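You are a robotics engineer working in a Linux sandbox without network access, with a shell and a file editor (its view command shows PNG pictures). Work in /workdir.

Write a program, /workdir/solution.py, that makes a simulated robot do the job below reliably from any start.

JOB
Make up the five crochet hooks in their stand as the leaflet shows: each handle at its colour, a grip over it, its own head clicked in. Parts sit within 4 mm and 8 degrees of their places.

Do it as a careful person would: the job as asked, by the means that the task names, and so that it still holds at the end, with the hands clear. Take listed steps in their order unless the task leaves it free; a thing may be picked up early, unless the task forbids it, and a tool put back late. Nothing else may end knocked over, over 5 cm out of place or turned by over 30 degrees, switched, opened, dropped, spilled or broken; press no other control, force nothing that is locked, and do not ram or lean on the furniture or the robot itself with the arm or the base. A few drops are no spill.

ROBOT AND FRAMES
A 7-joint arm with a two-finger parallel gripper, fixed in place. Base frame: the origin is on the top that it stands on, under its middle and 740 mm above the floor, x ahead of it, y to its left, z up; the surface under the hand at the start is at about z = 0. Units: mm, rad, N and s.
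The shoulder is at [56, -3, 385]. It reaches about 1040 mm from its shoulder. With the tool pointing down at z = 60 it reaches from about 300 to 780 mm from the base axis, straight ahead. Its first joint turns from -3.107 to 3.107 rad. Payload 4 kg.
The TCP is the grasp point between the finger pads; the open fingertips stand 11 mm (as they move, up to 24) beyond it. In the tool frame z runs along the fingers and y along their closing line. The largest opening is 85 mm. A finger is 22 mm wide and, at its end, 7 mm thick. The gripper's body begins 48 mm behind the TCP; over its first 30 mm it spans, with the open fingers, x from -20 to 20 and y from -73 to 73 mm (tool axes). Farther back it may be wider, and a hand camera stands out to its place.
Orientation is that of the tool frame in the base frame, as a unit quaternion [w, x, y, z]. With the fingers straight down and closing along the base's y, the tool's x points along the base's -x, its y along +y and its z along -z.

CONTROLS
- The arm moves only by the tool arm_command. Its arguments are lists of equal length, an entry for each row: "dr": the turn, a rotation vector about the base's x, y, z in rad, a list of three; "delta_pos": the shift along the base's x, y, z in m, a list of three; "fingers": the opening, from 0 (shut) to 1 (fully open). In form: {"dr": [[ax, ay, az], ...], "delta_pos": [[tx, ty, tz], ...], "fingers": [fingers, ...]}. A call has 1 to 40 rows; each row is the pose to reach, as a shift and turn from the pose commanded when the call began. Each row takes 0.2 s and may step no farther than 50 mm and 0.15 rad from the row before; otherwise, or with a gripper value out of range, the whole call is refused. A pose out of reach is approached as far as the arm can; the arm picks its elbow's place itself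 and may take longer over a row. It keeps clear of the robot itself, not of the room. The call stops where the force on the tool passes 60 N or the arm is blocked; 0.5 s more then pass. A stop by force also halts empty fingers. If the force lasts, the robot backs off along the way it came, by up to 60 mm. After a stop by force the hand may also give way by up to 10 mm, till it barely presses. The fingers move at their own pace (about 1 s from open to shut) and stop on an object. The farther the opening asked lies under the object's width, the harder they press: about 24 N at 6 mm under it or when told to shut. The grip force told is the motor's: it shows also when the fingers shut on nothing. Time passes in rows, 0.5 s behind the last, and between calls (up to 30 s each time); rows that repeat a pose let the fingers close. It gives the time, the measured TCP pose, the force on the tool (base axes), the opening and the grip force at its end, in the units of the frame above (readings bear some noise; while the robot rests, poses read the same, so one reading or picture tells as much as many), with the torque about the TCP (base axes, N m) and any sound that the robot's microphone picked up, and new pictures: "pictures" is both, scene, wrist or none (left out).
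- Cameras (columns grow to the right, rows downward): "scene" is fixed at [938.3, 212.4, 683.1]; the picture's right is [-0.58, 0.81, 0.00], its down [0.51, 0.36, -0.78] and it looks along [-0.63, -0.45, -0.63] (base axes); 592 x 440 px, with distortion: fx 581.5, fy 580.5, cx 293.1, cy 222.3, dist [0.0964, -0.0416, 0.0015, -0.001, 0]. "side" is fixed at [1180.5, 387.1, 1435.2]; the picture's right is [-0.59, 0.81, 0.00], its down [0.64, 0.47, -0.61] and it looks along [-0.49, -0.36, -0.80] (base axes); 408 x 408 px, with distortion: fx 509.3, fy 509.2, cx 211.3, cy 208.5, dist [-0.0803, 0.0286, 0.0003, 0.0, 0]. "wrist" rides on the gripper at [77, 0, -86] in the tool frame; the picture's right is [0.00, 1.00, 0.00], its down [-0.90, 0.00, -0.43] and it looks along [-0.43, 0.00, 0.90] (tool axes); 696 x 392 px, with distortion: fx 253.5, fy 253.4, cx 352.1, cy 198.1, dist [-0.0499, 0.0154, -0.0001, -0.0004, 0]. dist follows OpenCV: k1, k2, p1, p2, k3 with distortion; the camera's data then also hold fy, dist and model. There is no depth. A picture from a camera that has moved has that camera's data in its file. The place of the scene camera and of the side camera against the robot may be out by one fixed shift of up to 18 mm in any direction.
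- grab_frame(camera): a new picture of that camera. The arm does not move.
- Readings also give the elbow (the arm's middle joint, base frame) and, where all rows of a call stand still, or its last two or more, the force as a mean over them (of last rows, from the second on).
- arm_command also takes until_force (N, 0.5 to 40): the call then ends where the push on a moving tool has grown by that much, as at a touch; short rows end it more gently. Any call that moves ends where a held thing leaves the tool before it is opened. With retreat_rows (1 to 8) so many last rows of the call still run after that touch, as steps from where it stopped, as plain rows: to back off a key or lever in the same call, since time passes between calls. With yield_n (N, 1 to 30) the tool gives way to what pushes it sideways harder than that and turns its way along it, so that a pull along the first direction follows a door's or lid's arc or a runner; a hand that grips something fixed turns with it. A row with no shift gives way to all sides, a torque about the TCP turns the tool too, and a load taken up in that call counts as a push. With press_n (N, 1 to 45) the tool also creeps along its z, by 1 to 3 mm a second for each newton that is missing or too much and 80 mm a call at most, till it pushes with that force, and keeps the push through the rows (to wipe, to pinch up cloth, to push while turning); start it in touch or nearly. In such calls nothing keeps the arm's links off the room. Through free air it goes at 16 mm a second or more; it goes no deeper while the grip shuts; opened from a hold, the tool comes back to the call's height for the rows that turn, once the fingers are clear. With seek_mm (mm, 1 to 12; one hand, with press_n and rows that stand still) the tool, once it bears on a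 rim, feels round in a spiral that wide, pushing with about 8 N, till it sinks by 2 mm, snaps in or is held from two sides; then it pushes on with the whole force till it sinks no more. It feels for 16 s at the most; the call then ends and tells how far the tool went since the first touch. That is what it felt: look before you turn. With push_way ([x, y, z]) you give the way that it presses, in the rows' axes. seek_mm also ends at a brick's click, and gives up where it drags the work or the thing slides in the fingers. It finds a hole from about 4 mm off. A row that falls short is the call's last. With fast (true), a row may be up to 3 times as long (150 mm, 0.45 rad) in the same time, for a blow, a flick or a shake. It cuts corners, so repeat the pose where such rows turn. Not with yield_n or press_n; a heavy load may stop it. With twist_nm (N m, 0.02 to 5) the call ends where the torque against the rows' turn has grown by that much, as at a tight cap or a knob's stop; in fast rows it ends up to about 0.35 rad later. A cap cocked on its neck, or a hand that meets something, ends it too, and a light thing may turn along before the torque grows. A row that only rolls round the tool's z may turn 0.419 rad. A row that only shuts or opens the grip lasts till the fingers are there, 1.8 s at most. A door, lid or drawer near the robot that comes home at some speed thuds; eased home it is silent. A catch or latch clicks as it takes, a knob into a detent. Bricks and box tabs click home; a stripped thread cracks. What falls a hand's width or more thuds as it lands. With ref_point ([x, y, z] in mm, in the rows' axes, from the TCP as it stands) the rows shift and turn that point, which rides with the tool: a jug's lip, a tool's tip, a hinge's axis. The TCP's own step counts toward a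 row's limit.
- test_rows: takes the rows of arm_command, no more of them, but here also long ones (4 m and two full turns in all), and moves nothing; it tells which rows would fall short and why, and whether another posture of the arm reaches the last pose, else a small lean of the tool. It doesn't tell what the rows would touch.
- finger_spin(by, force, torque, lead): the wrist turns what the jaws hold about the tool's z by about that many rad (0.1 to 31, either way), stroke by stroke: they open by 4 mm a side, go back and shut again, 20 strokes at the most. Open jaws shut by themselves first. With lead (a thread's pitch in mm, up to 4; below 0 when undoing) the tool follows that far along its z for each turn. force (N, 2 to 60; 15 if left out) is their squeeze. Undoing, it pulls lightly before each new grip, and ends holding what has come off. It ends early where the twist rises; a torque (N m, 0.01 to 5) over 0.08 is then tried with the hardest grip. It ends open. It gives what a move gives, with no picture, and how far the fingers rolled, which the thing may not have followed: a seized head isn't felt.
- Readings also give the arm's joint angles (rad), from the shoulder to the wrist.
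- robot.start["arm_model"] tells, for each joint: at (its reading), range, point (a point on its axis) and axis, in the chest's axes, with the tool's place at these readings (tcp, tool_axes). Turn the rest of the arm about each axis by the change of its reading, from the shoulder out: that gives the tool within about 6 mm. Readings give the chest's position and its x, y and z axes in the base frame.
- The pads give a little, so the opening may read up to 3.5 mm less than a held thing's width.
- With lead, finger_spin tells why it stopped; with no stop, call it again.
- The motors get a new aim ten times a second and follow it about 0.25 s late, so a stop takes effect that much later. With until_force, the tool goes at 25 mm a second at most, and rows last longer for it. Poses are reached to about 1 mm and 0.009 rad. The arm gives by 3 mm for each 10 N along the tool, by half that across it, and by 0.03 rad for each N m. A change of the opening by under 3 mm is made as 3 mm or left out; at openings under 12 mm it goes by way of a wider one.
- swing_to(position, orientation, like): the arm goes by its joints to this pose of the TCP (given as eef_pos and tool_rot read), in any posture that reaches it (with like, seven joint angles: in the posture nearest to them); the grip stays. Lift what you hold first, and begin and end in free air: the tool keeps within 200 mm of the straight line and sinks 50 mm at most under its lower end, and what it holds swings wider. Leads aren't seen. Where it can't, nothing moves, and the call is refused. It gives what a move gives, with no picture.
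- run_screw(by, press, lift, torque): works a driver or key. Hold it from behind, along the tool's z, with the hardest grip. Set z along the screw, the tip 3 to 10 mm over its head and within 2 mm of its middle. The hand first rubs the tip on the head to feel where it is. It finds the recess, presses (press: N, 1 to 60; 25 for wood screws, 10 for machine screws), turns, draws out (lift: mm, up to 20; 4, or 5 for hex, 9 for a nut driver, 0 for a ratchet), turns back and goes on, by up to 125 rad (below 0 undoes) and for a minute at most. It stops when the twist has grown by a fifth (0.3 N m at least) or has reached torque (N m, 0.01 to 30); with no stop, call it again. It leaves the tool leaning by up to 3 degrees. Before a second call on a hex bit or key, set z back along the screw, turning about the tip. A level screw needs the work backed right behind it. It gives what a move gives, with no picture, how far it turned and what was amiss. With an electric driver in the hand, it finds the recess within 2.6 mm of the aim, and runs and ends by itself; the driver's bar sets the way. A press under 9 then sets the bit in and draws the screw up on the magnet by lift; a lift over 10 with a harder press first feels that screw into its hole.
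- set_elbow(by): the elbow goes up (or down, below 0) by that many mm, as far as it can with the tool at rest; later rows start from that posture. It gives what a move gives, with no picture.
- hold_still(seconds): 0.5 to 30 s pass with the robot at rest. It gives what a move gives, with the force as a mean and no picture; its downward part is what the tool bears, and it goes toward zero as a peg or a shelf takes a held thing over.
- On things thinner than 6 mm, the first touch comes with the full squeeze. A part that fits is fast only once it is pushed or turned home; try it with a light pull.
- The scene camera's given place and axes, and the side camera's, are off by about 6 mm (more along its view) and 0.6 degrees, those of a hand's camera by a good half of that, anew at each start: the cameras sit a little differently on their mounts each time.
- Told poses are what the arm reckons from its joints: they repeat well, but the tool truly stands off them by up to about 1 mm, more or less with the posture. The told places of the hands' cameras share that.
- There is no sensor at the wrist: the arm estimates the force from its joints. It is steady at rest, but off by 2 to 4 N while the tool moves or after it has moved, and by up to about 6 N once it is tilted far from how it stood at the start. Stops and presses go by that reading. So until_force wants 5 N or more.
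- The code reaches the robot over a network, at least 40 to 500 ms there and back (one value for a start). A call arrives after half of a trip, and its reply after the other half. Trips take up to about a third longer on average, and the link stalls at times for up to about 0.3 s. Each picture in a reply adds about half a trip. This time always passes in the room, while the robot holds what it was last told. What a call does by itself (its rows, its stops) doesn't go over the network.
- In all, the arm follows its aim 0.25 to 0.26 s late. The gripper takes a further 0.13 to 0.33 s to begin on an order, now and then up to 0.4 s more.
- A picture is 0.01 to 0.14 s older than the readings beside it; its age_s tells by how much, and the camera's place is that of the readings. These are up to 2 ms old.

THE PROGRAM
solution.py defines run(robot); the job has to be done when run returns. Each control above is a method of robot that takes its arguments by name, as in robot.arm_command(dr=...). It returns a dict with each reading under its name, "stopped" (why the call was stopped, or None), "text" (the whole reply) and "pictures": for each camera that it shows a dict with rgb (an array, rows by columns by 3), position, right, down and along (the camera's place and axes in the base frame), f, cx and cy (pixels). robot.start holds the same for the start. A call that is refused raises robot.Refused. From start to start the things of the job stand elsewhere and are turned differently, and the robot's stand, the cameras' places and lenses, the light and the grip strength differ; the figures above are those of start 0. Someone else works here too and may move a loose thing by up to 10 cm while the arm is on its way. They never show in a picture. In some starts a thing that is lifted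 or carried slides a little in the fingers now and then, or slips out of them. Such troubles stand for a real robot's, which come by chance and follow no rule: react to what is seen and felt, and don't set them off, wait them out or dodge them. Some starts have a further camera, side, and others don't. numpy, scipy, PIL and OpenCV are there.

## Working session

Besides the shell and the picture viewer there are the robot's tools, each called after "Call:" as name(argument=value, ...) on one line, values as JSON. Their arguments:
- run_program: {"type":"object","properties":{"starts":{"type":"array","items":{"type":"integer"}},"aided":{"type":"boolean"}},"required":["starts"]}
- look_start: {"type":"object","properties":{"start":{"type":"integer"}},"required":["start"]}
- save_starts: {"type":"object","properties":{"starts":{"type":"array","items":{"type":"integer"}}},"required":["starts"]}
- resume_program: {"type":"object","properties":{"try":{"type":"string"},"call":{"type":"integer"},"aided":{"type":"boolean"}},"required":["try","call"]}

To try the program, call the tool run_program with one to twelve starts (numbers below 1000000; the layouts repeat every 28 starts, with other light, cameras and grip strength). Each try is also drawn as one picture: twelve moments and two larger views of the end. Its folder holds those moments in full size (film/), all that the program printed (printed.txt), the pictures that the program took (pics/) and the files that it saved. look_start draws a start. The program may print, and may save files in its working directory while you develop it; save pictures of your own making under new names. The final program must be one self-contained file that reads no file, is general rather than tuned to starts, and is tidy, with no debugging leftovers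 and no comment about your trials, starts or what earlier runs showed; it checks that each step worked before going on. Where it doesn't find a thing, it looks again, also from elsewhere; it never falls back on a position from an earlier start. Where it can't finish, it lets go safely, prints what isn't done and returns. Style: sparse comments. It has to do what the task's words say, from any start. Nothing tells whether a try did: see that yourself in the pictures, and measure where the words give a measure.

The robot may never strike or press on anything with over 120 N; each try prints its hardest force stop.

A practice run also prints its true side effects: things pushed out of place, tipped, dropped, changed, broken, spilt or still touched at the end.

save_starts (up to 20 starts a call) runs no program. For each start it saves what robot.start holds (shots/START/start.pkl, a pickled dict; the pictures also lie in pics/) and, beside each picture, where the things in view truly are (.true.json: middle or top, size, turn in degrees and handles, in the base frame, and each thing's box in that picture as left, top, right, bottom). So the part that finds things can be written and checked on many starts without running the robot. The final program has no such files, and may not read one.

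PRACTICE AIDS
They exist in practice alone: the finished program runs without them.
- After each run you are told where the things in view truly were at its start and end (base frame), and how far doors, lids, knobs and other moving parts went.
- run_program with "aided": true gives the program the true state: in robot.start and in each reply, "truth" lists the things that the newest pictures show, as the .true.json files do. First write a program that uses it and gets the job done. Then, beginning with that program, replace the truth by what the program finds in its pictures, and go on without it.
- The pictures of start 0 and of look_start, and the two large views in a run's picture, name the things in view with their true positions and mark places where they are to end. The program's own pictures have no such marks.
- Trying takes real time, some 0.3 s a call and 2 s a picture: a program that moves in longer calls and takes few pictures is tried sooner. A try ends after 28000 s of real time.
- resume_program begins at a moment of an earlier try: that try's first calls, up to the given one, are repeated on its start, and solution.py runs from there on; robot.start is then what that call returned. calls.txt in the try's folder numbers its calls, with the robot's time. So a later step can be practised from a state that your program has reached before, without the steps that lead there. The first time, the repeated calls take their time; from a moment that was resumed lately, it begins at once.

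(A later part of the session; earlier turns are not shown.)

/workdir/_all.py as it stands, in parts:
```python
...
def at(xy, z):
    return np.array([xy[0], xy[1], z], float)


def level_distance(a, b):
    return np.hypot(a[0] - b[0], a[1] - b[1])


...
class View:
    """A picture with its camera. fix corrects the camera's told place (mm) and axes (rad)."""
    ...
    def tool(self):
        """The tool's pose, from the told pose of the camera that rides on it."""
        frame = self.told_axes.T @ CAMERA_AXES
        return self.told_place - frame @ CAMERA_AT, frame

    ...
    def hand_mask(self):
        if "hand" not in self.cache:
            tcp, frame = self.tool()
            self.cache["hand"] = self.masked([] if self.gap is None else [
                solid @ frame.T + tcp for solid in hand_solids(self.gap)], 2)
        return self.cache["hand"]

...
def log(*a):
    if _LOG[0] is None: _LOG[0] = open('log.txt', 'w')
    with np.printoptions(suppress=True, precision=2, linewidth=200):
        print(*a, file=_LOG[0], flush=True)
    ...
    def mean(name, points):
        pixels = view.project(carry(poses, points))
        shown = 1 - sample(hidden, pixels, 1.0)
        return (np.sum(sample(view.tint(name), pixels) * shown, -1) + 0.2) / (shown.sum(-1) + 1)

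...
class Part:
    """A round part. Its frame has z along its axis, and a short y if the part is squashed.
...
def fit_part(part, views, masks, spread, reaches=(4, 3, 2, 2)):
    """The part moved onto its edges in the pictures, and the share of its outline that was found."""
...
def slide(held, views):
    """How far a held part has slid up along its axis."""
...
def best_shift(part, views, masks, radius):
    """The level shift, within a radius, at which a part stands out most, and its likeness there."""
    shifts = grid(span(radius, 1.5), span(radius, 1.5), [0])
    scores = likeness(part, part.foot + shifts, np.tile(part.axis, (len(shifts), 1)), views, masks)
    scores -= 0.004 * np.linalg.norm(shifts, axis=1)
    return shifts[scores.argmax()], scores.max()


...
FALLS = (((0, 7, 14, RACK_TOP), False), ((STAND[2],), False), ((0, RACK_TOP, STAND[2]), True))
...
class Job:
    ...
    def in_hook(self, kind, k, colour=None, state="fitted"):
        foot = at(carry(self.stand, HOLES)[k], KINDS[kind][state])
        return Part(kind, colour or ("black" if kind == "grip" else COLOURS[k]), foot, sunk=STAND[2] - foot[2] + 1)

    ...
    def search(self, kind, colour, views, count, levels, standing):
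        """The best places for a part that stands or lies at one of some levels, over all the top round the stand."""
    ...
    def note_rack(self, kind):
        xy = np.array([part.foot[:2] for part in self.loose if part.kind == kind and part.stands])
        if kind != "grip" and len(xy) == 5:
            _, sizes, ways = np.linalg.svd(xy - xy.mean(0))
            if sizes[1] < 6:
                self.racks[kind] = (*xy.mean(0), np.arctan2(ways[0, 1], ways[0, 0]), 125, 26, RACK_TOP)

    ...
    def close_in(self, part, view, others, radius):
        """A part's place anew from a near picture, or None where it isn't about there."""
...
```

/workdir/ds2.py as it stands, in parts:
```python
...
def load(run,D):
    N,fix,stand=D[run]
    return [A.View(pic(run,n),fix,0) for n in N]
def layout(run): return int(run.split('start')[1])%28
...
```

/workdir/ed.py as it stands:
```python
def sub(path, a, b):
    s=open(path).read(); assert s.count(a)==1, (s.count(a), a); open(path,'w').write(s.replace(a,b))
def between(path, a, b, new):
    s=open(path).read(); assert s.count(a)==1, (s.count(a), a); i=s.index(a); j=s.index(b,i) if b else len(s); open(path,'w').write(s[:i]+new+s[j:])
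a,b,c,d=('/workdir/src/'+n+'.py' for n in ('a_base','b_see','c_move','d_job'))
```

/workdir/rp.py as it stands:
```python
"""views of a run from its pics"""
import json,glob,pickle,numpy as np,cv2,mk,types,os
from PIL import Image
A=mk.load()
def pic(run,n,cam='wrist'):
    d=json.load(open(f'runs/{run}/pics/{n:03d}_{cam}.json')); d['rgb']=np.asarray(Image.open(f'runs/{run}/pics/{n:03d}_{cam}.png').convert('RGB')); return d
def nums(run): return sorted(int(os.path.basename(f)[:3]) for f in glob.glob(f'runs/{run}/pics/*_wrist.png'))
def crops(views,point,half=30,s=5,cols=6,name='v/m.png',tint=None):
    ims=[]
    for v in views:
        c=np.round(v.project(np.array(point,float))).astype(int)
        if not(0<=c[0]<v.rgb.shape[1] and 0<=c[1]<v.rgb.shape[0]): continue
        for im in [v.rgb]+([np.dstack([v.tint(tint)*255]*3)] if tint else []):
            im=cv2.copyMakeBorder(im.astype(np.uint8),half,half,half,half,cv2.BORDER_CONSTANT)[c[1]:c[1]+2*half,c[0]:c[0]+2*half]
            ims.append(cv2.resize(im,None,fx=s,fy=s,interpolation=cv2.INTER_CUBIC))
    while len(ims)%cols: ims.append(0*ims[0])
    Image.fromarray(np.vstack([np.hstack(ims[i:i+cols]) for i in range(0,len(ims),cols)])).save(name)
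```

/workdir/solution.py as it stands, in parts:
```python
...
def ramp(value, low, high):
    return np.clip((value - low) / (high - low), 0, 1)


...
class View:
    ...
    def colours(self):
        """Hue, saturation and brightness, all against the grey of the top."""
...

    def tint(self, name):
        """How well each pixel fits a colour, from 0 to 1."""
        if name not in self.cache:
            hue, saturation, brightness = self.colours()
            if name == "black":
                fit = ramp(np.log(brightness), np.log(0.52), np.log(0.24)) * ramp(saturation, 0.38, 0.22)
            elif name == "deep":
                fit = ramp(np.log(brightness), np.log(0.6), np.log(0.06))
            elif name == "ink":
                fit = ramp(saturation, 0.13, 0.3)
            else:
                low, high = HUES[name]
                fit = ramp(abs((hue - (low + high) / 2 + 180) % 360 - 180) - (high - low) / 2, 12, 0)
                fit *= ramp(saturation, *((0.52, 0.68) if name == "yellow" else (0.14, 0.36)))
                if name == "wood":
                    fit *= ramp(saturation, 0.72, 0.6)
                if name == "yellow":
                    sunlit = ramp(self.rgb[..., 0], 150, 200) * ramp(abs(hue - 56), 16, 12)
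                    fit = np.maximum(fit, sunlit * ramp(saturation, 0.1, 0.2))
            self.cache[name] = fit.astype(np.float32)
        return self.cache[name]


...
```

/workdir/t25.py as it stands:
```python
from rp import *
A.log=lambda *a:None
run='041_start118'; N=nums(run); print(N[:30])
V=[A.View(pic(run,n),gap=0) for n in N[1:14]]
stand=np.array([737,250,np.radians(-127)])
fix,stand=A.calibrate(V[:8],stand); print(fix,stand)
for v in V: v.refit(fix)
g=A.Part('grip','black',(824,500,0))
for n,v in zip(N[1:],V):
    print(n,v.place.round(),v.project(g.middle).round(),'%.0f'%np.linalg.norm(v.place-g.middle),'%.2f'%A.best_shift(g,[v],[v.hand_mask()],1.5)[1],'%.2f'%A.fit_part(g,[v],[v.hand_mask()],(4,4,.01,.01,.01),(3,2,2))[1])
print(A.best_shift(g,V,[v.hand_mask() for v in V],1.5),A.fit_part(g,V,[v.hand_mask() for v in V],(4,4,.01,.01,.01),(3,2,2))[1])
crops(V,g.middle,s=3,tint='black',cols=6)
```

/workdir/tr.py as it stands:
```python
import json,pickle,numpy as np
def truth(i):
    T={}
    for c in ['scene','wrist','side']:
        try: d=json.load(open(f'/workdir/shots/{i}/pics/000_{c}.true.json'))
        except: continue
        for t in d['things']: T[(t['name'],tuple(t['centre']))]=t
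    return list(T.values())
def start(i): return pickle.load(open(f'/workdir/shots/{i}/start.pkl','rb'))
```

View /workdir/v/m.png

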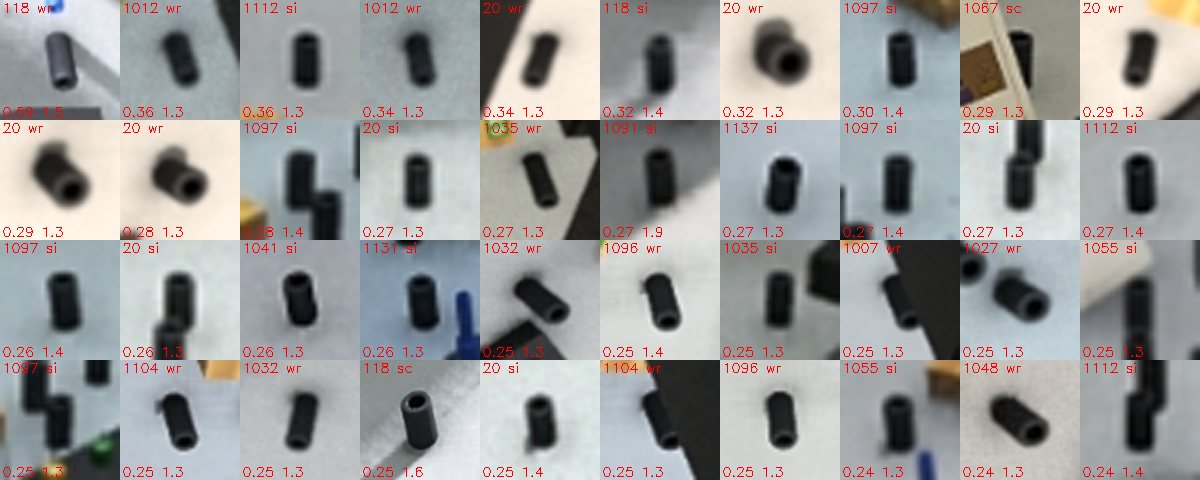

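```bash
cd /workdir && cp solution.py sol_041.py && python3 - <<'E'
from ed import *
sub(a,'''                fit = ramp(np.log(brightness), np.log(0.52), np.log(0.24)) * ramp(saturation, 0.38, 0.22)
''','''                fit = np.maximum(ramp(np.log(brightness), np.log(0.52), np.log(0.24)), self.sunlit_black())
                fit *= ramp(saturation, 0.38, 0.22)
''')
sub(a,'''    def tint(self, name):
''','''    def sunlit_black(self):
        """In the sun black turns grey: far darker than the glare round it, and still darker than the shade."""
        _, saturation, brightness = self.colours()
        near = np.dstack([brightness, self.rgb.max(2)]) * (saturation < 0.2)[..., None]
        near = cv2.dilate(cv2.blur(near.astype(np.float32), (5, 5)), np.ones((51, 51)))
        against_grey, level = cv2.split(cv2.blur(near, (15, 15)))
        glare = np.maximum(ramp(against_grey, 1.25, 1.45), ramp(level, 205, 225))
        return glare * ramp(brightness / (against_grey + 0.01), 0.66, 0.42) * ramp(brightness, 1.0, 0.75)

    def tint(self, name):
''')
E
cat mk.py | head -40; python3 t25.py
```

```text
"""import the concatenated sources as a module"""
import glob,types,sys
def source(dev=True):
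    files=sorted(glob.glob('/workdir/src/[a-z]_*.py'))
    parts=[open(f).read() for f in files]
    if dev: parts.insert(1,'\n\n'+open('/workdir/src/dev.py').read())
    s=''.join(parts)
    if not dev: s=''.join(l for l in s.splitlines(True) if not l.rstrip().endswith('# DEV'))
    return s
def load():
    open('/workdir/_all.py','w').write(source())
    import importlib; importlib.invalidate_caches()
    return importlib.import_module('_all')
if __name__=='__main__':
    s=source(dev='final' not in sys.argv)
    for a in sys.argv[1:]:
        if a.endswith('.py'): s+='\n\n'+open(a).read()
    open('/workdir/solution.py','w').write(s)
[0, 6, 8, 14, 16, 19, 22, 25, 28, 30, 37, 40, 44, 45, 54, 55, 65, 69, 70, 78, 80, 87, 88, 97, 101, 102, 110, 111, 120, 124]
[-0.0181703   2.86276432  0.65156015  0.0033684  -0.00432173  0.00286802] [738.05678272 248.0966619   -2.20917462]
6 [764. 178. 397.] [165. 172.] 500 0.88 0.83
8 [695. 322. 397.] [189.  75.] 437 0.90 0.95
14 [487. 200. 397.] [630. 153.] 589 0.83 0.93
16 [623. 257. 397.] [571.  98.] 492 0.86 0.93
19 [685. 143. 397.] [671. -98.] 538 0.00 0.00
22 [640. 278. 277.] [644. 101.] 387 0.89 0.90
25 [743. 293. 277.] [ 243. -379.] 340 0.00 0.00
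28 [758. 189. 277.] [105. 203.] 409 0.83 0.84
30 [758. 190. 227.] [ 61. 226.] 379 0.76 0.86
37 [552. 442. 217.] [549. 274.] 342 0.87 0.88
40 [671. 354. 218.] [34. 18.] 290 0.79 0.96
44 [637. 387. 296.] [ 296. -329.] 352 0.00 0.00
45 [637. 387. 216.] [ 249. -677.] 294 0.00 0.00
(array([0., 0., 0.]), np.float64(0.8762904401280927)) 0.8801970695626595
```

View /workdir/v/m.png

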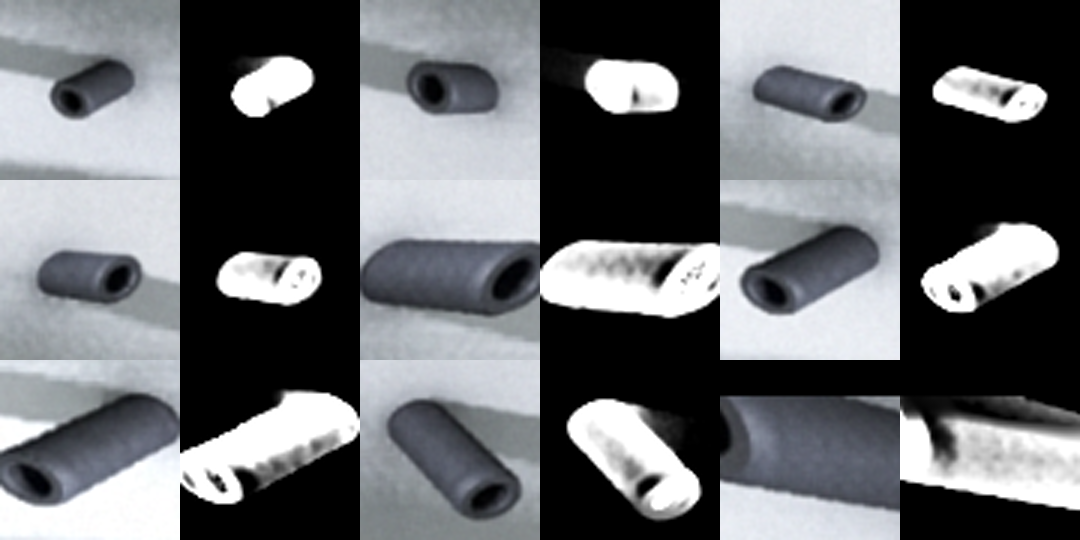

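```bash
cd /workdir && cat > t27.py <<'E'
from ds2 import *
D=pickle.load(open(f'ds2_{sys.argv[1]}.pkl','rb')); LF=pickle.load(open('leaf.pkl','rb'))
new=A.View.sunlit_black; out=[]
for run in sorted(D):
    i=layout(run); T=tr.truth(i); j=A.Job(types.SimpleNamespace(start=tr.start(i))); j.stand=D[run][2]; j.leaflet=LF[i]
    for t in T:
        w=t['name'].split()
        if w[-1]=='handle': j.loose.append(A.Part(w[-1],w[0],A.at(t['centre'],6)))
    j.note_rack('handle')
    G=np.array([t['centre'] for t in T if t['name']=='rubber grip'],float); res=[]
    V=load(run,D)
    share=np.mean([np.mean(v.sunlit_black()>0.2) for v in V])
    for f in (lambda s:0,new):
        A.View.sunlit_black=f
        for v in V: v.cache.pop('black',None)
        F=j.search('grip','black',V,5,[0],True)
        d=[np.hypot(*(G-p.middle).T[:2]).min() for s,p in F]
        tr_=sorted([s for (s,p),e in zip(F,d) if e<5]+[0]*5,reverse=True)[:5]
        keep=j.loose; j.loose=keep+[p for (s,p),e in zip(F,d) if e<5]
        L=j.search('grip','black',V,1,*A.FALLS[0]); j.loose=keep
        res.append((min(tr_),np.mean(tr_),max([s for (s,p),e in zip(F,d) if e>=5]+[0]),max([s for s,p in L]+[0]),np.mean([e for e in d if e<5])))
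    out.append((run,share,res)); print(run,'%.3f'%share,np.round(res[0],2),np.round(res[1],2),flush=True)
pickle.dump(out,open(f't27_{sys.argv[1]}.pkl','wb'))
E
(OMP_NUM_THREADS=1 python3 t27.py 0 > /tmp/a.txt 2>&1 & OMP_NUM_THREADS=1 python3 t27.py 1 > /tmp/b.txt 2>&1; wait; tail -2 /tmp/a.txt /tmp/b.txt)
python3 - <<'E'
import pickle,numpy as np
O=pickle.load(open('/workdir/t27_0.pkl','rb'))+pickle.load(open('/workdir/t27_1.pkl','rb'))
R=np.array([o[2] for o in O]); print(R.mean(0).round(3)); print(R.max(0).round(2))
for o in O:
    r=np.array(o[2])
    if abs(r[0]-r[1])[:4].max()>0.05: print(o[0],'%.3f'%o[1],r[0].round(2),r[1].round(2))
E
```

```text
[[0.783 0.84  0.216 0.215 0.922]
 [0.786 0.842 0.225 0.219 0.912]]
[[0.89 0.9  0.41 0.44 2.72]
 [0.89 0.9  0.45 0.45 2.72]]
022_start46 0.135 [0.64 0.75 0.08 0.19 1.49] [0.76 0.84 0.22 0.22 0.8 ]
022_start52 0.109 [0.77 0.8  0.38 0.31 2.  ] [0.79 0.81 0.45 0.45 2.  ]
023_start56 0.068 [0.82 0.86 0.13 0.24 0.4 ] [0.82 0.86 0.13 0.19 0.4 ]
028_start67 0.104 [0.79 0.8  0.34 0.37 1.18] [0.79 0.81 0.39 0.33 1.18]
028_start69 0.139 [0.79 0.81 0.15 0.19 1.43] [0.73 0.8  0.26 0.13 1.43]
029_start83 0.061 [0.78 0.81 0.33 0.22 0.5 ] [0.78 0.81 0.33 0.41 0.5 ]
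036_start1091 0.099 [0.77 0.85 0.11 0.13 0.61] [0.   0.65 0.11 0.19 0.58]
037_start92 0.132 [0.8  0.81 0.14 0.17 0.84] [0.69 0.8  0.17 0.2  0.84]
041_start108 0.147 [0.78 0.82 0.1  0.21 0.46] [0.79 0.84 0.13 0.11 0.46]
041_start112 0.071 [0.86 0.88 0.22 0.21 0.41] [0.86 0.88 0.22 0.29 0.41]
041_start118 0.080 [0.   0.7  0.12 0.34 2.19] [0.81 0.86 0.12 0.09 2.28]
028_start66 0.055 [0.77 0.81 0.1  0.19 0.67] [0.77 0.81 0.36 0.19 0.67]
028_start70 0.102 [0.84 0.85 0.11 0.17 1.25] [0.85 0.86 0.1  0.1  1.25]
028_start74 0.094 [0.69 0.79 0.33 0.15 0.91] [0.74 0.81 0.14 0.21 0.91]
029_start78 0.141 [0.72 0.79 0.09 0.21 0.39] [0.8  0.86 0.14 0.22 0.39]
029_start82 0.136 [0.71 0.81 0.11 0.17 1.08] [0.81 0.85 0.11 0.24 1.08]
029_start86 0.071 [0.85 0.87 0.11 0.24 0.58] [0.85 0.87 0.14 0.18 0.58]
029_start88 0.079 [0.82 0.85 0.1  0.11 0.77] [0.82 0.85 0.22 0.17 0.77]
039_start106 0.056 [0.79 0.84 0.1  0.23 0.78] [0.81 0.85 0.11 0.29 0.79]
041_start109 0.053 [0.78 0.85 0.24 0.14 1.43] [0.84 0.86 0.12 0.3  1.43]tail: option used in invalid context -- 2
```

```bash
cd /workdir && cat > t28.py <<'E'
from ds2 import *
D={**pickle.load(open('ds2_0.pkl','rb')),**pickle.load(open('ds2_1.pkl','rb'))}
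run=sys.argv[1]; V=load(run,D); M=[v.hand_mask() for v in V]
for t in tr.truth(layout(run)):
    if t['name']=='rubber grip':
        g=A.Part('grip','black',A.at(t['centre'],0)); print(t['centre'],A.best_shift(g,V,M,1.5)[1],A.fit_part(g,V,M,(4,4,.01,.01,.01),(3,2,2))[1])
ims=[np.hstack([v.rgb,np.dstack([255*v.tint('black')]*3)]) for v in [V[int(k)] for k in sys.argv[2:]]]
Image.fromarray(np.uint8(np.vstack(ims))).save('v/m.png')
E
python3 t28.py 036_start1091 0 1 3
```

```text
[597.0, -185.0, 20.0] 0.77506716933422 0.8150074487835113
[613.0, -272.0, 20.0] 0.9119002049117603 0.9557484572747471
[189.0, -387.0, 20.0] 0.9225338238162332 0.9436619718309859
[133.0, -332.0, 20.0] 0.9451919664109385 0.9328106137636666
[65.0, -183.0, 20.0] 0.34783448352130797 0.5021533166083685
```

View /workdir/v/m.png

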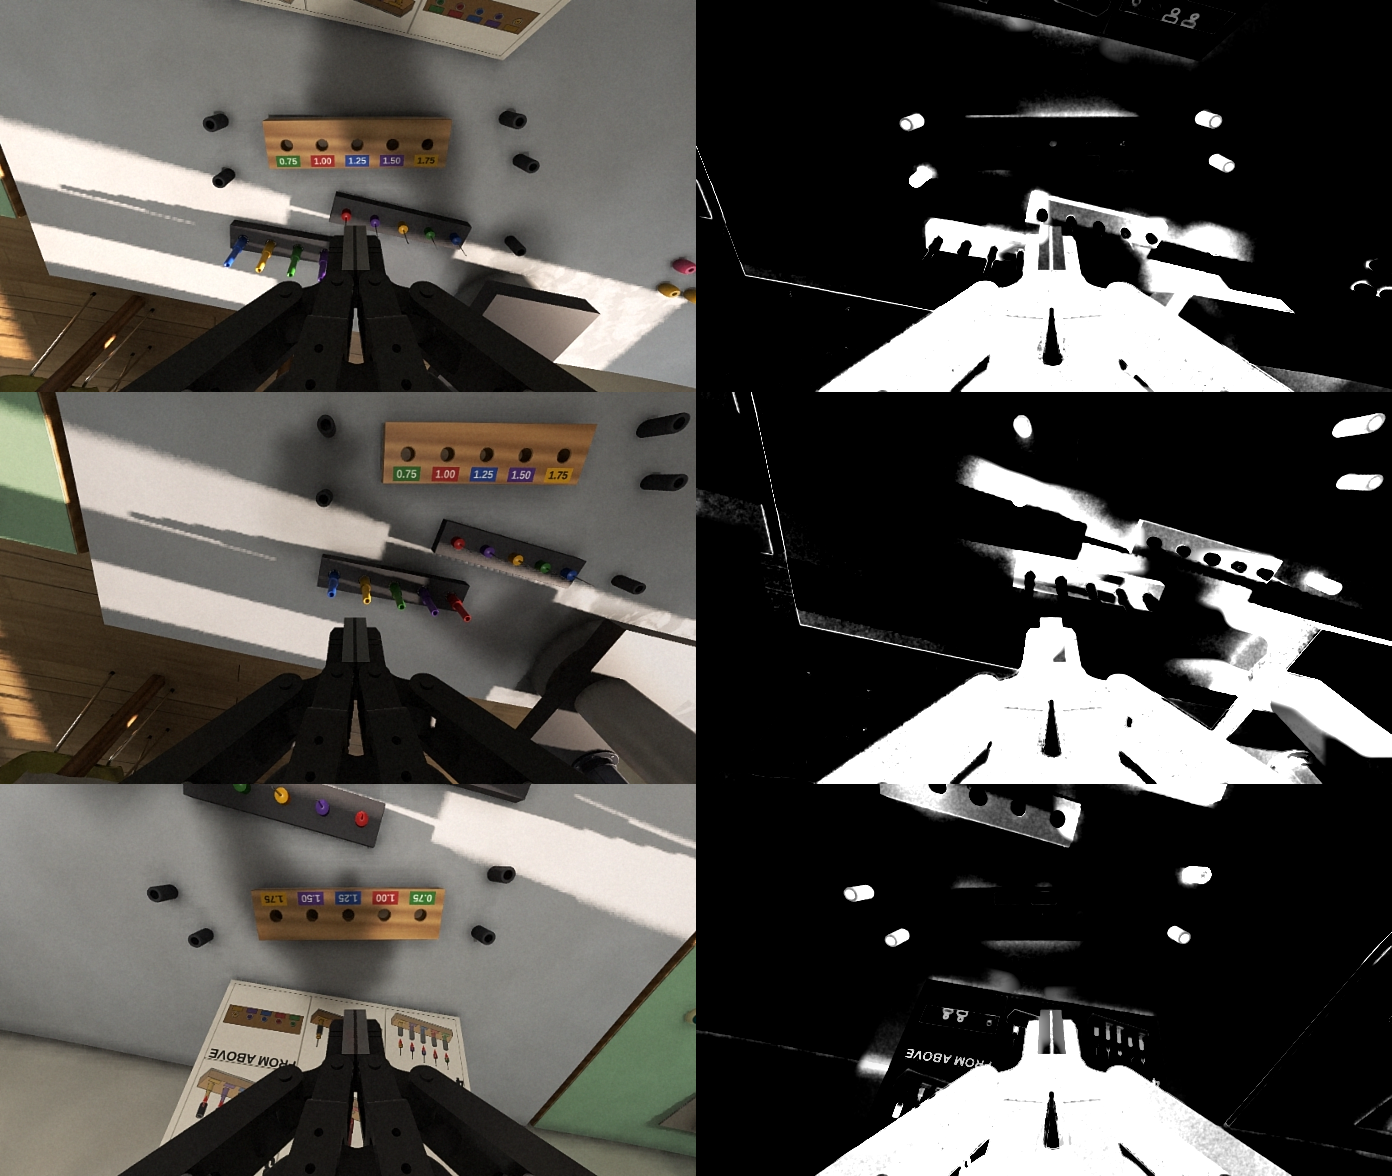

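```bash
cd /workdir && python3 - <<'E'
from ed import *
between(a,'    def sunlit_black(self):','    def tint(self, name):','''    def sunlit_black(self):
        """In the sun black turns grey: a narrow patch beside a glare, and still darker than the shade."""
        _, saturation, brightness = self.colours()
        window = np.ones((51, 51))
        brightest = [cv2.dilate(cv2.blur(image * (saturation < 0.2), (5, 5)), window)
                     for image in (brightness, self.rgb.max(2))]
        glare = cv2.blur(np.maximum(ramp(brightest[0], 1.25, 1.45), ramp(brightest[1], 205, 225)), (15, 15))
        around = cv2.morphologyEx(cv2.blur(brightness, (5, 5)), cv2.MORPH_CLOSE, window)
        return glare * ramp(brightness / around, 0.72, 0.45) * ramp(brightness, 1.0, 0.75)

''')
E
grep -n -A14 "def sunlit_black" src/a_base.py; python3 t25.py; cp v/m.png v/m1.png;  python3 t28.py 036_start1091 0 1
```

```text
267:    def sunlit_black(self):
268-        """In the sun black turns grey: a narrow patch beside a glare, and still darker than the shade."""
269-        _, saturation, brightness = self.colours()
270-        window = np.ones((51, 51))
271-        brightest = [cv2.dilate(cv2.blur(image * (saturation < 0.2), (5, 5)), window)
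272-                     for image in (brightness, self.rgb.max(2))]
273-        glare = cv2.blur(np.maximum(ramp(brightest[0], 1.25, 1.45), ramp(brightest[1], 205, 225)), (15, 15))
274-        around = cv2.morphologyEx(cv2.blur(brightness, (5, 5)), cv2.MORPH_CLOSE, window)
275-        return glare * ramp(brightness / around, 0.72, 0.45) * ramp(brightness, 1.0, 0.75)
276-
277-    def tint(self, name):
278-        """How well each pixel fits a colour, from 0 to 1."""
279-        if name not in self.cache:
280-            hue, saturation, brightness = self.colours()
281-            if name == "black":
[0, 6, 8, 14, 16, 19, 22, 25, 28, 30, 37, 40, 44, 45, 54, 55, 65, 69, 70, 78, 80, 87, 88, 97, 101, 102, 110, 111, 120, 124]
[-0.0181703   2.86276432  0.65156015  0.0033684  -0.00432173  0.00286802] [738.05678272 248.0966619   -2.20917462]
6 [764. 178. 397.] [165. 172.] 500 0.89 0.83
8 [695. 322. 397.] [189.  75.] 437 0.88 0.95
14 [487. 200. 397.] [630. 153.] 589 0.78 0.93
16 [623. 257. 397.] [571.  98.] 492 0.85 0.93
19 [685. 143. 397.] [671. -98.] 538 0.00 0.00
22 [640. 278. 277.] [644. 101.] 387 0.84 0.90
25 [743. 293. 277.] [ 243. -379.] 340 0.00 0.00
28 [758. 189. 277.] [105. 203.] 409 0.82 0.84
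30 [758. 190. 227.] [ 61. 226.] 379 0.75 0.87
37 [552. 442. 217.] [549. 274.] 342 0.71 0.89
40 [671. 354. 218.] [34. 18.] 290 0.38 0.95
44 [637. 387. 296.] [ 296. -329.] 352 0.00 0.00
45 [637. 387. 216.] [ 249. -677.] 294 0.00 0.00
(array([0., 0., 0.]), np.float64(0.7955597220964282)) 0.879439894865226
[597.0, -185.0, 20.0] 0.9651793807167354 0.9527092148841657
[613.0, -272.0, 20.0] 0.9119002049117603 0.9557484572747471
[189.0, -387.0, 20.0] 0.9225338238162332 0.9436619718309859
[133.0, -332.0, 20.0] 0.9451919664109385 0.9328106137636666
[65.0, -183.0, 20.0] 0.8612784803936894 0.9031182359172498
```

View /workdir/v/m.png

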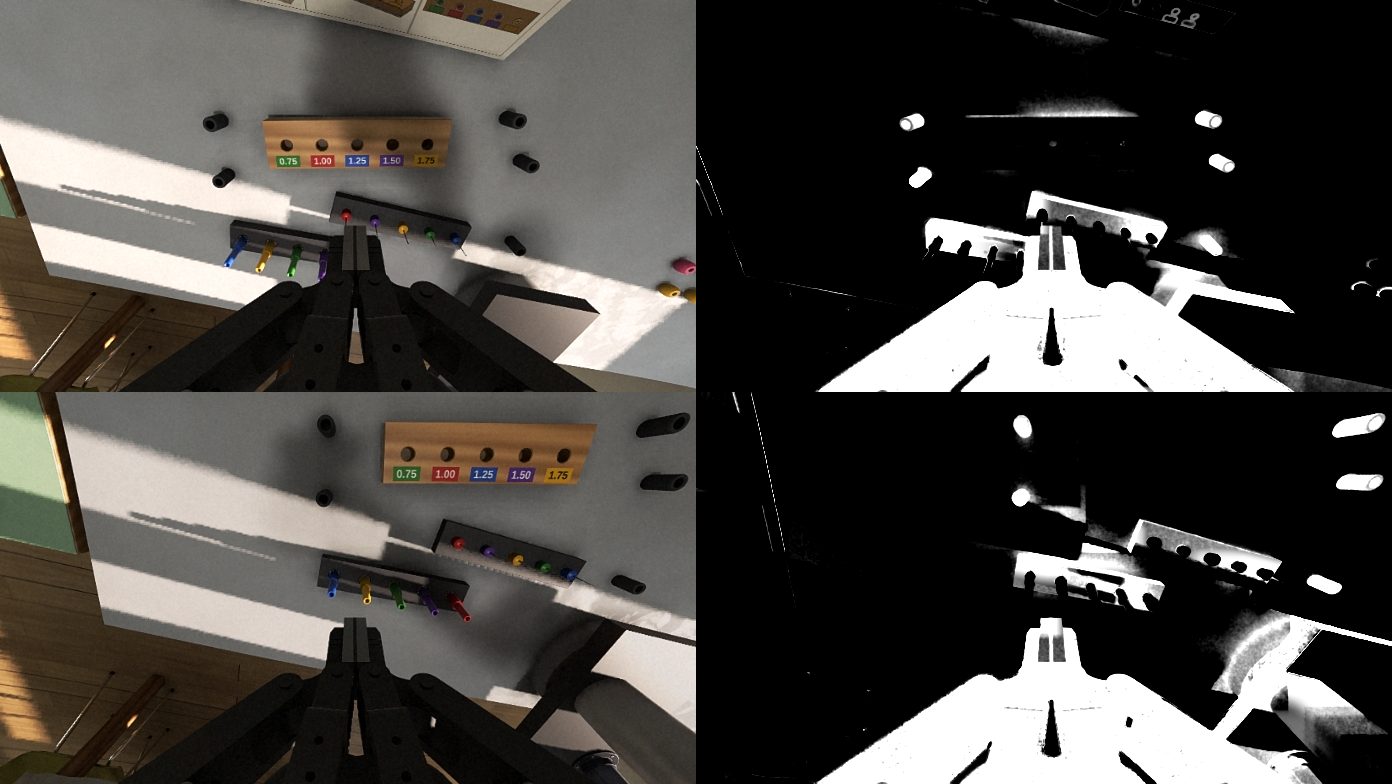

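View /workdir/v/m1.png

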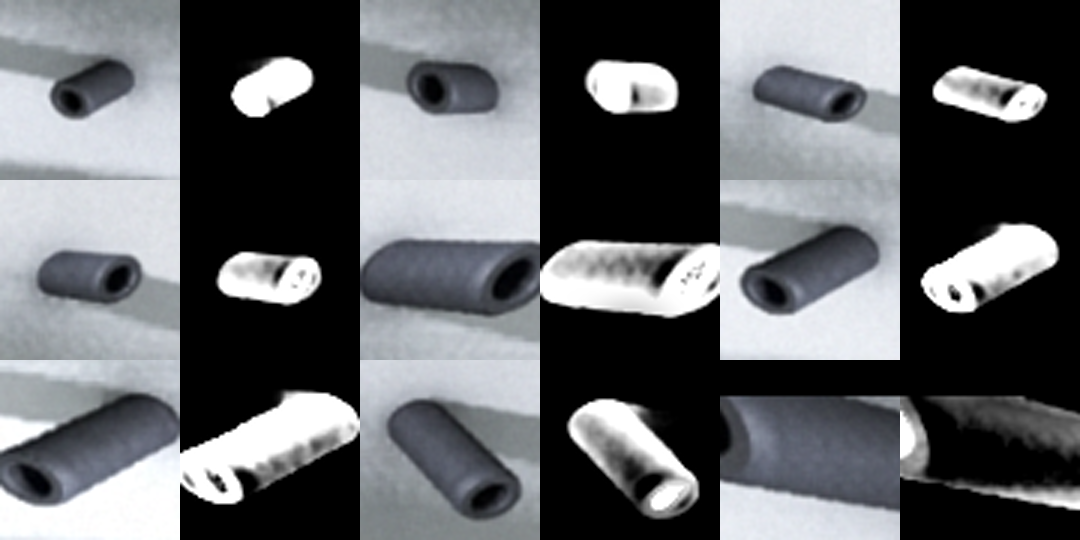

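```bash
cd /workdir && cat > t29.py <<'E'
from ds2 import *
new=A.View.sunlit_black; A.show=lambda *a:None
runs=[r for r in sorted(os.listdir('runs')) if os.path.exists(f'runs/{r}/view010.pkl') and int(r[:3])>=28][int(sys.argv[1])::2]
n=[0,0]
for run in runs:
    i=layout(run); T=tr.truth(i); j=A.Job(types.SimpleNamespace(start=tr.start(i)))
    G=[t['centre'] for t in T if t['name']=='rubber grip']
    for f in sorted(glob.glob(f'runs/{run}/view*.pkl'))[8:]:
        d=pickle.load(open(f,'rb')); v=A.View(d['pic'],d['fix'],d['gap']); p,fr=v.tool(); j.stand=d['stand']; j.fitted=d['fitted']
        j.held=d['held'] and A.Part(*d['held'])
        parts=[A.Part('grip','black',A.at(g,0)) for g in G if A.level_distance(g,p)<15 and p[2]<170 and not j.held and d['gap']>30]
        parts+=[j.in_hook(*k) for k in j.fitted if k[0]=='grip' and ('head',k[1]) not in j.fitted and A.level_distance(j.in_hook(*k).foot,p)<35 and p[2]<200]
        jobs=[('close',lambda g=g:(lambda r:None if r is None else r.middle)(j.close_in(g,v,j.parts(g.foot),4.5))) for g in parts]
        if j.held and j.held.kind=='grip': jobs.append(('slide',lambda:np.array([A.slide(j.held,[v])])))
        if not jobs or v.sunlit_black().max()<0.2: continue
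        for name,fn in jobs:
            r=[]
            for s in (lambda s:0,new):
                A.View.sunlit_black=s; v.cache.pop('black',None); r.append(fn())
            n[name=='slide']+=1
            if (r[0] is None)!=(r[1] is None) or (r[0] is not None and abs(r[0]-r[1]).max()>0.4): print(f[5:],name,r[0] if r[0] is None else r[0].round(1),r[1] if r[1] is None else r[1].round(1),flush=True)
print(n)
E
(OMP_NUM_THREADS=1 python3 t29.py 0 > /tmp/a.txt 2>&1 & OMP_NUM_THREADS=1 python3 t29.py 1 > /tmp/b.txt 2>&1; wait; cat /tmp/a.txt /tmp/b.txt)
```

```text
[638, 323]
040_start97/view073.pkl slide [-10.] [0.]
[614, 347]
```

```bash
cd /workdir && (OMP_NUM_THREADS=1 python3 t27.py 0 > /tmp/a.txt 2>&1 & OMP_NUM_THREADS=1 python3 t27.py 1 > /tmp/b.txt 2>&1; wait)
python3 - <<'E'
import pickle,numpy as np
O=pickle.load(open('/workdir/t27_0.pkl','rb'))+pickle.load(open('/workdir/t27_1.pkl','rb'))
R=np.array([o[2] for o in O]); print(R.mean(0).round(3)); print(R.max(0).round(2))
for o in O:
    r=np.array(o[2])
    if abs(r[0]-r[1])[:4].max()>0.05: print(o[0],'%.3f'%o[1],r[0].round(2),r[1].round(2))
E
```

```text
[[0.783 0.84  0.216 0.215 0.922]
 [0.8   0.847 0.225 0.22  0.913]]
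[[0.89 0.9  0.41 0.44 2.72]
 [0.89 0.9  0.44 0.44 2.72]]
022_start46 0.091 [0.64 0.75 0.08 0.19 1.49] [0.77 0.84 0.21 0.26 0.81]
022_start52 0.077 [0.77 0.8  0.38 0.31 2.  ] [0.79 0.81 0.44 0.31 2.  ]
023_start56 0.046 [0.82 0.86 0.13 0.24 0.4 ] [0.82 0.86 0.13 0.19 0.4 ]
023_start64 0.044 [0.85 0.87 0.41 0.38 1.74] [0.85 0.87 0.41 0.44 1.59]
028_start69 0.091 [0.79 0.81 0.15 0.19 1.43] [0.78 0.84 0.26 0.2  1.43]
036_start1091 0.061 [0.77 0.85 0.11 0.13 0.61] [0.77 0.86 0.12 0.22 0.6 ]
041_start112 0.039 [0.86 0.88 0.22 0.21 0.41] [0.86 0.88 0.22 0.28 0.41]
041_start118 0.046 [0.   0.7  0.12 0.34 2.19] [0.79 0.85 0.12 0.19 2.28]
028_start66 0.032 [0.77 0.81 0.1  0.19 0.67] [0.77 0.81 0.36 0.19 0.67]
028_start74 0.065 [0.69 0.79 0.33 0.15 0.91] [0.74 0.81 0.13 0.21 0.91]
029_start78 0.086 [0.72 0.79 0.09 0.21 0.39] [0.84 0.87 0.13 0.22 0.39]
029_start82 0.088 [0.71 0.81 0.11 0.17 1.08] [0.82 0.85 0.11 0.25 1.08]
029_start88 0.055 [0.82 0.85 0.1  0.11 0.77] [0.82 0.85 0.22 0.14 0.77]
036_start1016 0.031 [0.8  0.82 0.09 0.2  0.8 ] [0.8  0.82 0.18 0.26 0.8 ]
041_start109 0.034 [0.78 0.85 0.24 0.14 1.43] [0.83 0.86 0.12 0.3  1.43]
```

```bash
cd /workdir && python3 mk.py
```

```text
(no output)
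```

Call:
run_program(starts=[118,1091])

```text
start 118: the program ran to its end; ended at 919 s after 420 calls; force stops 0; side effects: none; picture: runs/043_start118/film.png
truly, at the start (base frame, mm): hook stand middle [737.0, 250.0, 17.0], turned -127.0 degrees; green hook handle middle [602.0, 398.0, 49.0], turned -132.0 degrees; rubber grip middle [824.0, 500.0, 20.0], turned 155.0 degrees; red hook handle middle [535.0, 324.0, 49.0], turned -132.0 degrees; rubber grip middle [922.0, 285.0, 20.0], turned 57.0 degrees; blue hook handle middle [669.0, 472.0, 49.0], turned -132.0 degrees; rubber grip middle [565.0, 125.0, 20.0], turned 0.0 degrees; purple hook handle middle [568.0, 361.0, 49.0], turned -132.0 degrees; rubber grip middle [650.0, 76.0, 20.0], turned -170.0 degrees; yellow hook handle middle [636.0, 435.0, 49.0], turned -132.0 degrees; rubber grip middle [570.0, 50.0, 20.0], turned -109.0 degrees; green hook head middle [506.0, 194.0, 44.0], turned -135.0 degrees; red hook head middle [612.0, 300.0, 44.0], turned -135.0 degrees; blue hook head middle [470.0, 159.0, 44.0], turned -135.0 degrees; purple hook head middle [576.0, 265.0, 44.0], turned -135.0 degrees; yellow hook head middle [541.0, 230.0, 44.0], turned -135.0 degrees
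truly, at the end (base frame, mm): hook stand middle [737.0, 250.0, 17.0], turned -127.0 degrees; green hook handle middle [799.0, 333.0, 55.0], turned -139.0 degrees; rubber grip middle [799.0, 333.0, 78.0], turned 79.0 degrees; red hook handle middle [768.0, 291.0, 55.0], turned -163.0 degrees; rubber grip middle [768.0, 292.0, 78.0], turned -18.0 degrees; blue hook handle middle [737.0, 249.0, 55.0], turned -122.0 degrees; rubber grip middle [706.0, 207.0, 78.0], turned 22.0 degrees; purple hook handle middle [706.0, 208.0, 55.0], turned -132.0 degrees; rubber grip middle [675.0, 166.0, 78.0], turned -168.0 degrees; yellow hook handle middle [675.0, 166.0, 55.0], turned -139.0 degrees; rubber grip middle [738.0, 249.0, 78.0], turned -122.0 degrees; green hook head middle [799.0, 334.0, 120.0], turned 120.0 degrees; red hook head middle [769.0, 292.0, 120.0], turned 15.0 degrees; blue hook head middle [737.0, 249.0, 120.0], turned 90.0 degrees; purple hook head middle [706.0, 208.0, 120.0], turned -135.0 degrees; yellow hook head middle [675.0, 166.0, 120.0], turned -135.0 degrees
Looking round again: a grip does not show in its place.

start 1091: the program ran to its end; ended at 640 s after 341 calls; force stops 0; side effects: none; picture: runs/043_start1091/film.png
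truly, at the start (base frame, mm): hook stand middle [403.0, -294.0, 17.0], turned -165.0 degrees; green hook handle middle [457.0, -78.0, 49.0], turned -177.0 degrees; rubber grip middle [597.0, -185.0, 20.0], turned 165.0 degrees; red hook handle middle [358.0, -84.0, 49.0], turned -177.0 degrees; rubber grip middle [613.0, -272.0, 20.0], turned -33.0 degrees; blue hook handle middle [557.0, -73.0, 49.0], turned -177.0 degrees; rubber grip middle [189.0, -387.0, 20.0], turned 29.0 degrees; purple hook handle middle [408.0, -81.0, 49.0], turned -177.0 degrees; rubber grip middle [133.0, -332.0, 20.0], turned -152.0 degrees; yellow hook handle middle [507.0, -76.0, 49.0], turned -177.0 degrees; rubber grip middle [65.0, -183.0, 20.0], turned 163.0 degrees; green hook head middle [240.0, -175.0, 44.0], turned -180.0 degrees; red hook head middle [390.0, -174.0, 44.0], turned -180.0 degrees; blue hook head middle [190.0, -175.0, 44.0], turned -180.0 degrees; purple hook head middle [340.0, -175.0, 44.0], turned -180.0 degrees; yellow hook head middle [290.0, -175.0, 44.0], turned -180.0 degrees
truly, at the end (base frame, mm): hook stand middle [403.0, -294.0, 17.0], turned -165.0 degrees; green hook handle middle [503.0, -267.0, 55.0], turned 174.0 degrees; rubber grip middle [503.0, -267.0, 78.0], turned 165.0 degrees; red hook handle middle [453.0, -280.0, 55.0], turned -154.0 degrees; rubber grip middle [454.0, -280.0, 78.0], turned -40.0 degrees; blue hook handle middle [402.0, -294.0, 55.0], turned -177.0 degrees; rubber grip middle [303.0, -321.0, 78.0], turned 44.0 degrees; purple hook handle middle [353.0, -307.0, 55.0], turned -169.0 degrees; rubber grip middle [352.0, -307.0, 78.0], turned -121.0 degrees; yellow hook handle middle [302.0, -321.0, 55.0], turned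 176.0 degrees; rubber grip middle [402.0, -294.0, 78.0], turned 178.0 degrees; green hook head middle [503.0, -267.0, 120.0], turned -165.0 degrees; red hook head middle [453.0, -280.0, 120.0], turned 180.0 degrees; blue hook head middle [402.0, -294.0, 120.0], turned 158.0 degrees; purple hook head middle [353.0, -307.0, 120.0], turned 180.0 degrees; yellow hook head middle [302.0, -321.0, 120.0], turned 120.0 degrees
```

```bash
cd /workdir && grep -nE "^(TROUBLE|ASIDE|ROLL|MISS|GRASP|examine|FITTED)" runs/043_start118/log.txt | cut -c1-160; n=$(grep -n TROUBLE runs/043_start118/log.txt | head -1 | cut -d: -f1); sed -n "$((n-60)),$((n+2))p" runs/043_start118/log.txt | sed -E "s/ q \[.*//" | cut -c1-220
```

```text
46:GRASP the purple handle  [569.18 359.3   58.05] cost 0.05 tilt -0 opening 27
79:FITTED handle 3 [-0.6  -0.45 -0.01]
81:GRASP the yellow handle  [636.43 433.17  58.05] cost 0.28 tilt 6 opening 27
114:FITTED handle 4 [-0.7  -0.62 -0.  ]
116:GRASP the red handle  [535.41 322.41  58.05] cost 0.67 tilt 12 opening 27
149:FITTED handle 1 [ 0.61 -0.39 -0.  ]
151:GRASP the blue handle  [670.13 470.11  58.05] cost 0.70 tilt 12 opening 27
184:FITTED handle 2 [-0.39 -0.2  -0.  ]
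186:GRASP the green handle  [602.79 396.23  58.05] cost 1.48 tilt 18 opening 27
219:FITTED handle 0 [ 0.8  -0.36 -0.  ]
221:GRASP a grip  [650.28  74.67  19.5 ] cost 0.10 tilt -0 opening 38
259:FITTED grip 4 [-0.74 -1.25 -0.01]
261:GRASP a grip  [565.7  122.89  19.5 ] cost 0.07 tilt -0 opening 38
299:FITTED grip 3 [-0.19 -0.62  0.  ]
301:GRASP a grip  [569.89  47.83  19.5 ] cost 0.45 tilt 6 opening 38
340:FITTED grip 2 [0.74 0.11 0.02]
342:GRASP a grip  [824.08 497.83  19.5 ] cost 3.32 tilt 42 opening 38
375:MISS grip 0 (0, 0) 0 32.25623013410207
401:FITTED grip 0 [0.26 0.42 0.02]
406:GRASP a grip  [922.88 283.2   19.5 ] cost 3.56 tilt 42 opening 38
436:MISS grip 1 (0, 0) 0 34.852694875609345
462:FITTED grip 1 None
463:TROUBLE a grip does not show in its place
507:examine a grip share 0.34 score 0.34 [690.32 357.9   10.69] [ 0.74 -0.68  0.  ]
510:GRASP a grip  [690.32 357.9   10.69] cost 4.16 tilt -42 opening 38
550:FITTED grip 1 [0.75 0.35 0.02]
553:GRASP the purple head  [576.87 263.43  29.55] cost 0.88 tilt -0 opening 32
591:FITTED head 3 [-1.65  0.4   0.01]
595:GRASP the yellow head  [541.58 228.01  29.55] cost 0.83 tilt -0 opening 32
633:FITTED head 4 [-0.88 -0.17  0.01]
635:GRASP the blue head  [470.96 157.68  29.55] cost 1.16 tilt -6 opening 32
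676:FITTED head 2 [-0.26 -0.75  0.01]
680:GRASP the red head  [612.2  298.67  29.55] cost 1.67 tilt 12 opening 32
720:FITTED head 1 [ 0.1  -0.03 -0.  ]
724:GRASP the green head  [506.12 192.88  29.55] cost 2.48 tilt 24 opening 32
769:FITTED head 0 [-0.12 -0.18  0.02]
   . 457.4 swing [828.1 329.2 156.7] [ 0.47  1.25  0.03  0.6   0.17  0.85 -0.47] -> [828.4, 328.7, 157.2]  F [-1.1, 0.8, -0.6] gap 32.7 
   . 461.0 swing [912.3 277.1 200.6] [ 0.25  1.23  0.    0.66 -0.34  0.57  0.49] -> [912.2, 277.2, 200.4]  F [-2.0, 1.6, 0.6] gap 32.7 
   . 462.1 move [912.3 277.1 155.6]  -> [912.0, 276.9, 155.3]  F [-1.7, 0.5, 1.9] gap 32.7 
GRASP a grip  [922.88 283.2   19.5 ] cost 3.56 tilt 42 opening 38
   . 463.9 move [912.3 277.1 155.6]  -> [912.3, 277.0, 155.5]  F [-1.7, -0.2, 1.0] gap 37.6 
VIEW 62
close_in a grip score 0.96 share 0.99 [0.37 0.29 0.03] [-0.23  0.11]
   . 468.4 move [912.6 277.4  75.6] {'until_force': 12} -> [912.7, 277.4, 75.2]  F [-0.8, 0.7, 2.5] gap 37.6 
VIEW 63
close_in a grip score 0.92 share 0.93 [0.29 0.14 0.05] [-0.17  0.13]
   . 471.1 move [912.9 277.5  35.7] {'until_force': 12} -> [913.0, 277.6, 35.4]  F [-0.3, 0.2, 1.2] gap 37.6 
   . 472.5 move [912.9 277.5  35.7]  -> [913.0, 277.6, 35.5]  F [-0.4, 0.1, 1.2] gap 19.5 
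   . 473.8 move [912.9 277.5  35.7]  -> [913.0, 277.6, 35.5]  F [-0.3, 0.1, 1.3] gap 19.5 
closed 19.5 4.6
   . 475.3 move [912.9 277.5  60.7]  -> [913.3, 277.6, 60.7]  F [-0.9, 0.1, -0.8] gap 19.5 
   . 476.8 move [912.9 277.5 155.7]  -> [912.9, 277.7, 155.2]  F [-1.1, -0.2, 0.8] gap 19.5 
   . 478.2 move [912.9 277.5 200.7]  -> [913.0, 277.9, 200.3]  F [-1.2, 1.7, 0.6] gap 19.5 
   . 482.1 swing [818.8 300.1 150.8] [ 0.44  1.22 -0.01  0.68  0.24  0.85 -0.56] -> [818.9, 300.3, 150.0]  F [0.3, 0.9, 0.2] gap 19.5 
   . 486.1 swing [782.9 278.2 200.7] [ 0.63  1.21  0.    0.7   0.79  1.13 -1.59] -> [782.9, 278.2, 200.6]  F [-1.1, 1.3, 0.4] gap 19.5 
   . 487.2 move [782.9 278.2 177.6]  -> [783.0, 278.2, 177.3]  F [-1.8, 0.2, 0.3] gap 19.1 
   . 488.5 move [782.9 278.2 177.6]  -> [783.1, 278.2, 177.4]  F [-1.8, 0.2, 0.7] gap 19.1 
VIEW 64
stand labels 0.93 share 0.91 sight 0.26 [0.36 0.58 0.03]
   . 490.6 move [782.9 278.2 157.6] {'until_force': 12} -> [783.1, 277.7, 157.1]  F [-2.0, 1.1, 2.3] gap 19.1 
VIEW 65
slide 3.25 2.41 against 1.40
stand labels 0.93 share 0.94 sight 0.28 [-0.21  0.26 -0.07]
close_in the red handle score 0.90 share 0.67 [ 2.5  -1.73  0.01] [-0.71  0.26]
handle top at [ 2.11 -1.59 39.71]
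   . 491.9 move [761.4 295.7 157.6]  -> [761.7, 295.0, 157.4]  F [-0.4, 1.1, 1.3] gap 19.1 
   . 493.7 move [761.4 295.7 135.3] {'until_force': 10} -> [761.1, 295.7, 135.6]  F [-1.9, 0.9, 2.0] gap 19.1 
   . 496.2 move [761.4 295.7 123.3] {'until_force': 12} -> [762.1, 296.2, 125.5]  F [-2.2, 0.6, 4.8] gap 19.1 
ENTER grip lag 2.2
MISS grip 1 (0, 0) 0 34.852694875609345
   . 497.3 move [761.4 295.7 142.3]  -> [761.0, 296.0, 142.1]  F [-1.3, 1.2, -0.4] gap 19.1 
   . 498.9 move [783.1 279.  174.3]  -> [782.8, 278.8, 174.1]  F [-1.9, 0.5, 0.9] gap 19.1 
VIEW 66
stand labels 0.93 share 0.93 sight 0.26 [ 0.33 -0.02  0.07]
   . 501.1 move [783.1 279.  154.3] {'until_force': 12} -> [782.8, 278.9, 154.5]  F [-0.7, 0.7, 1.8] gap 19.1 
VIEW 67
slide 17.5 0.56 against 0.00
stand labels 0.93 share 0.99 sight 0.28 [ 0.11 -0.13 -0.06]
close_in the red handle score 0.90 share 0.68 [ 2.38 -1.54  0.01] [-0.24  0.18]
handle top at [ 2.25 -1.44 39.71]
   . 502.4 move [761.9 295.7 154.3]  -> [762.1, 296.3, 154.0]  F [-2.3, 1.7, 0.5] gap 19.1 
   . 504.1 move [761.9 295.7 135.3] {'until_force': 10} -> [761.8, 295.3, 135.1]  F [-1.6, 1.2, 3.0] gap 19.1 
   . 506.6 move [761.9 295.7 123.3] {'until_force': 12} -> [762.7, 295.7, 124.3]  F [-1.2, -0.2, 4.7] gap 19.1 
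ENTER grip lag 1.0
   . 507.9 move [761.9 295.7 123.3]  -> [762.7, 295.6, 124.3]  F [-1.1, -0.2, 4.8] gap 19.1 
VIEW 68
slide -2.5 1.48 against 0.96
   . 512.9 move [761.9 295.7  88.6] {'until_force': 14} -> [763.7, 298.0, 97.4]  F [-2.2, 0.7, 12.6] gap 20.1 
HOME grip short 6.8
   . 513.8 move [761.9 295.7  97.9]  -> [761.6, 296.1, 97.5]  F [-1.5, 1.9, 3.1] gap 20.1 
   . 515.1 move [761.9 295.7  97.9]  -> [762.2, 295.3, 97.7]  F [-2.1, 1.2, 0.7] gap 32.3 
   . 516.4 move [761.9 295.7 117.9]  -> [762.0, 295.7, 117.6]  F [-1.6, 1.4, 0.0] gap 32.3 
   . 518.0 move [761.9 295.7 167.9]  -> [761.7, 296.0, 168.3]  F [-1.7, 1.2, 0.0] gap 32.3 
VIEW 69
close_in a grip score 0.00 share 0.06 [ 3.27 -0.47  0.  ] [ 0. -0.]
FITTED grip 1 None
TROUBLE a grip does not show in its place
   . 519.9 move [761.9 295.7 260. ]  -> [761.7, 295.4, 259.8]  F [-2.1, 1.1, 1.2] gap 32.3 
   . 523.0 swing [698.6 233.4 310. ] [ 0.35  1.06  0.    0.42 -0.    1.66 -0.99] -> [698.8, 232.7, 310.1]  F [0.1, 1.3, 1.5] gap 32.3 
```

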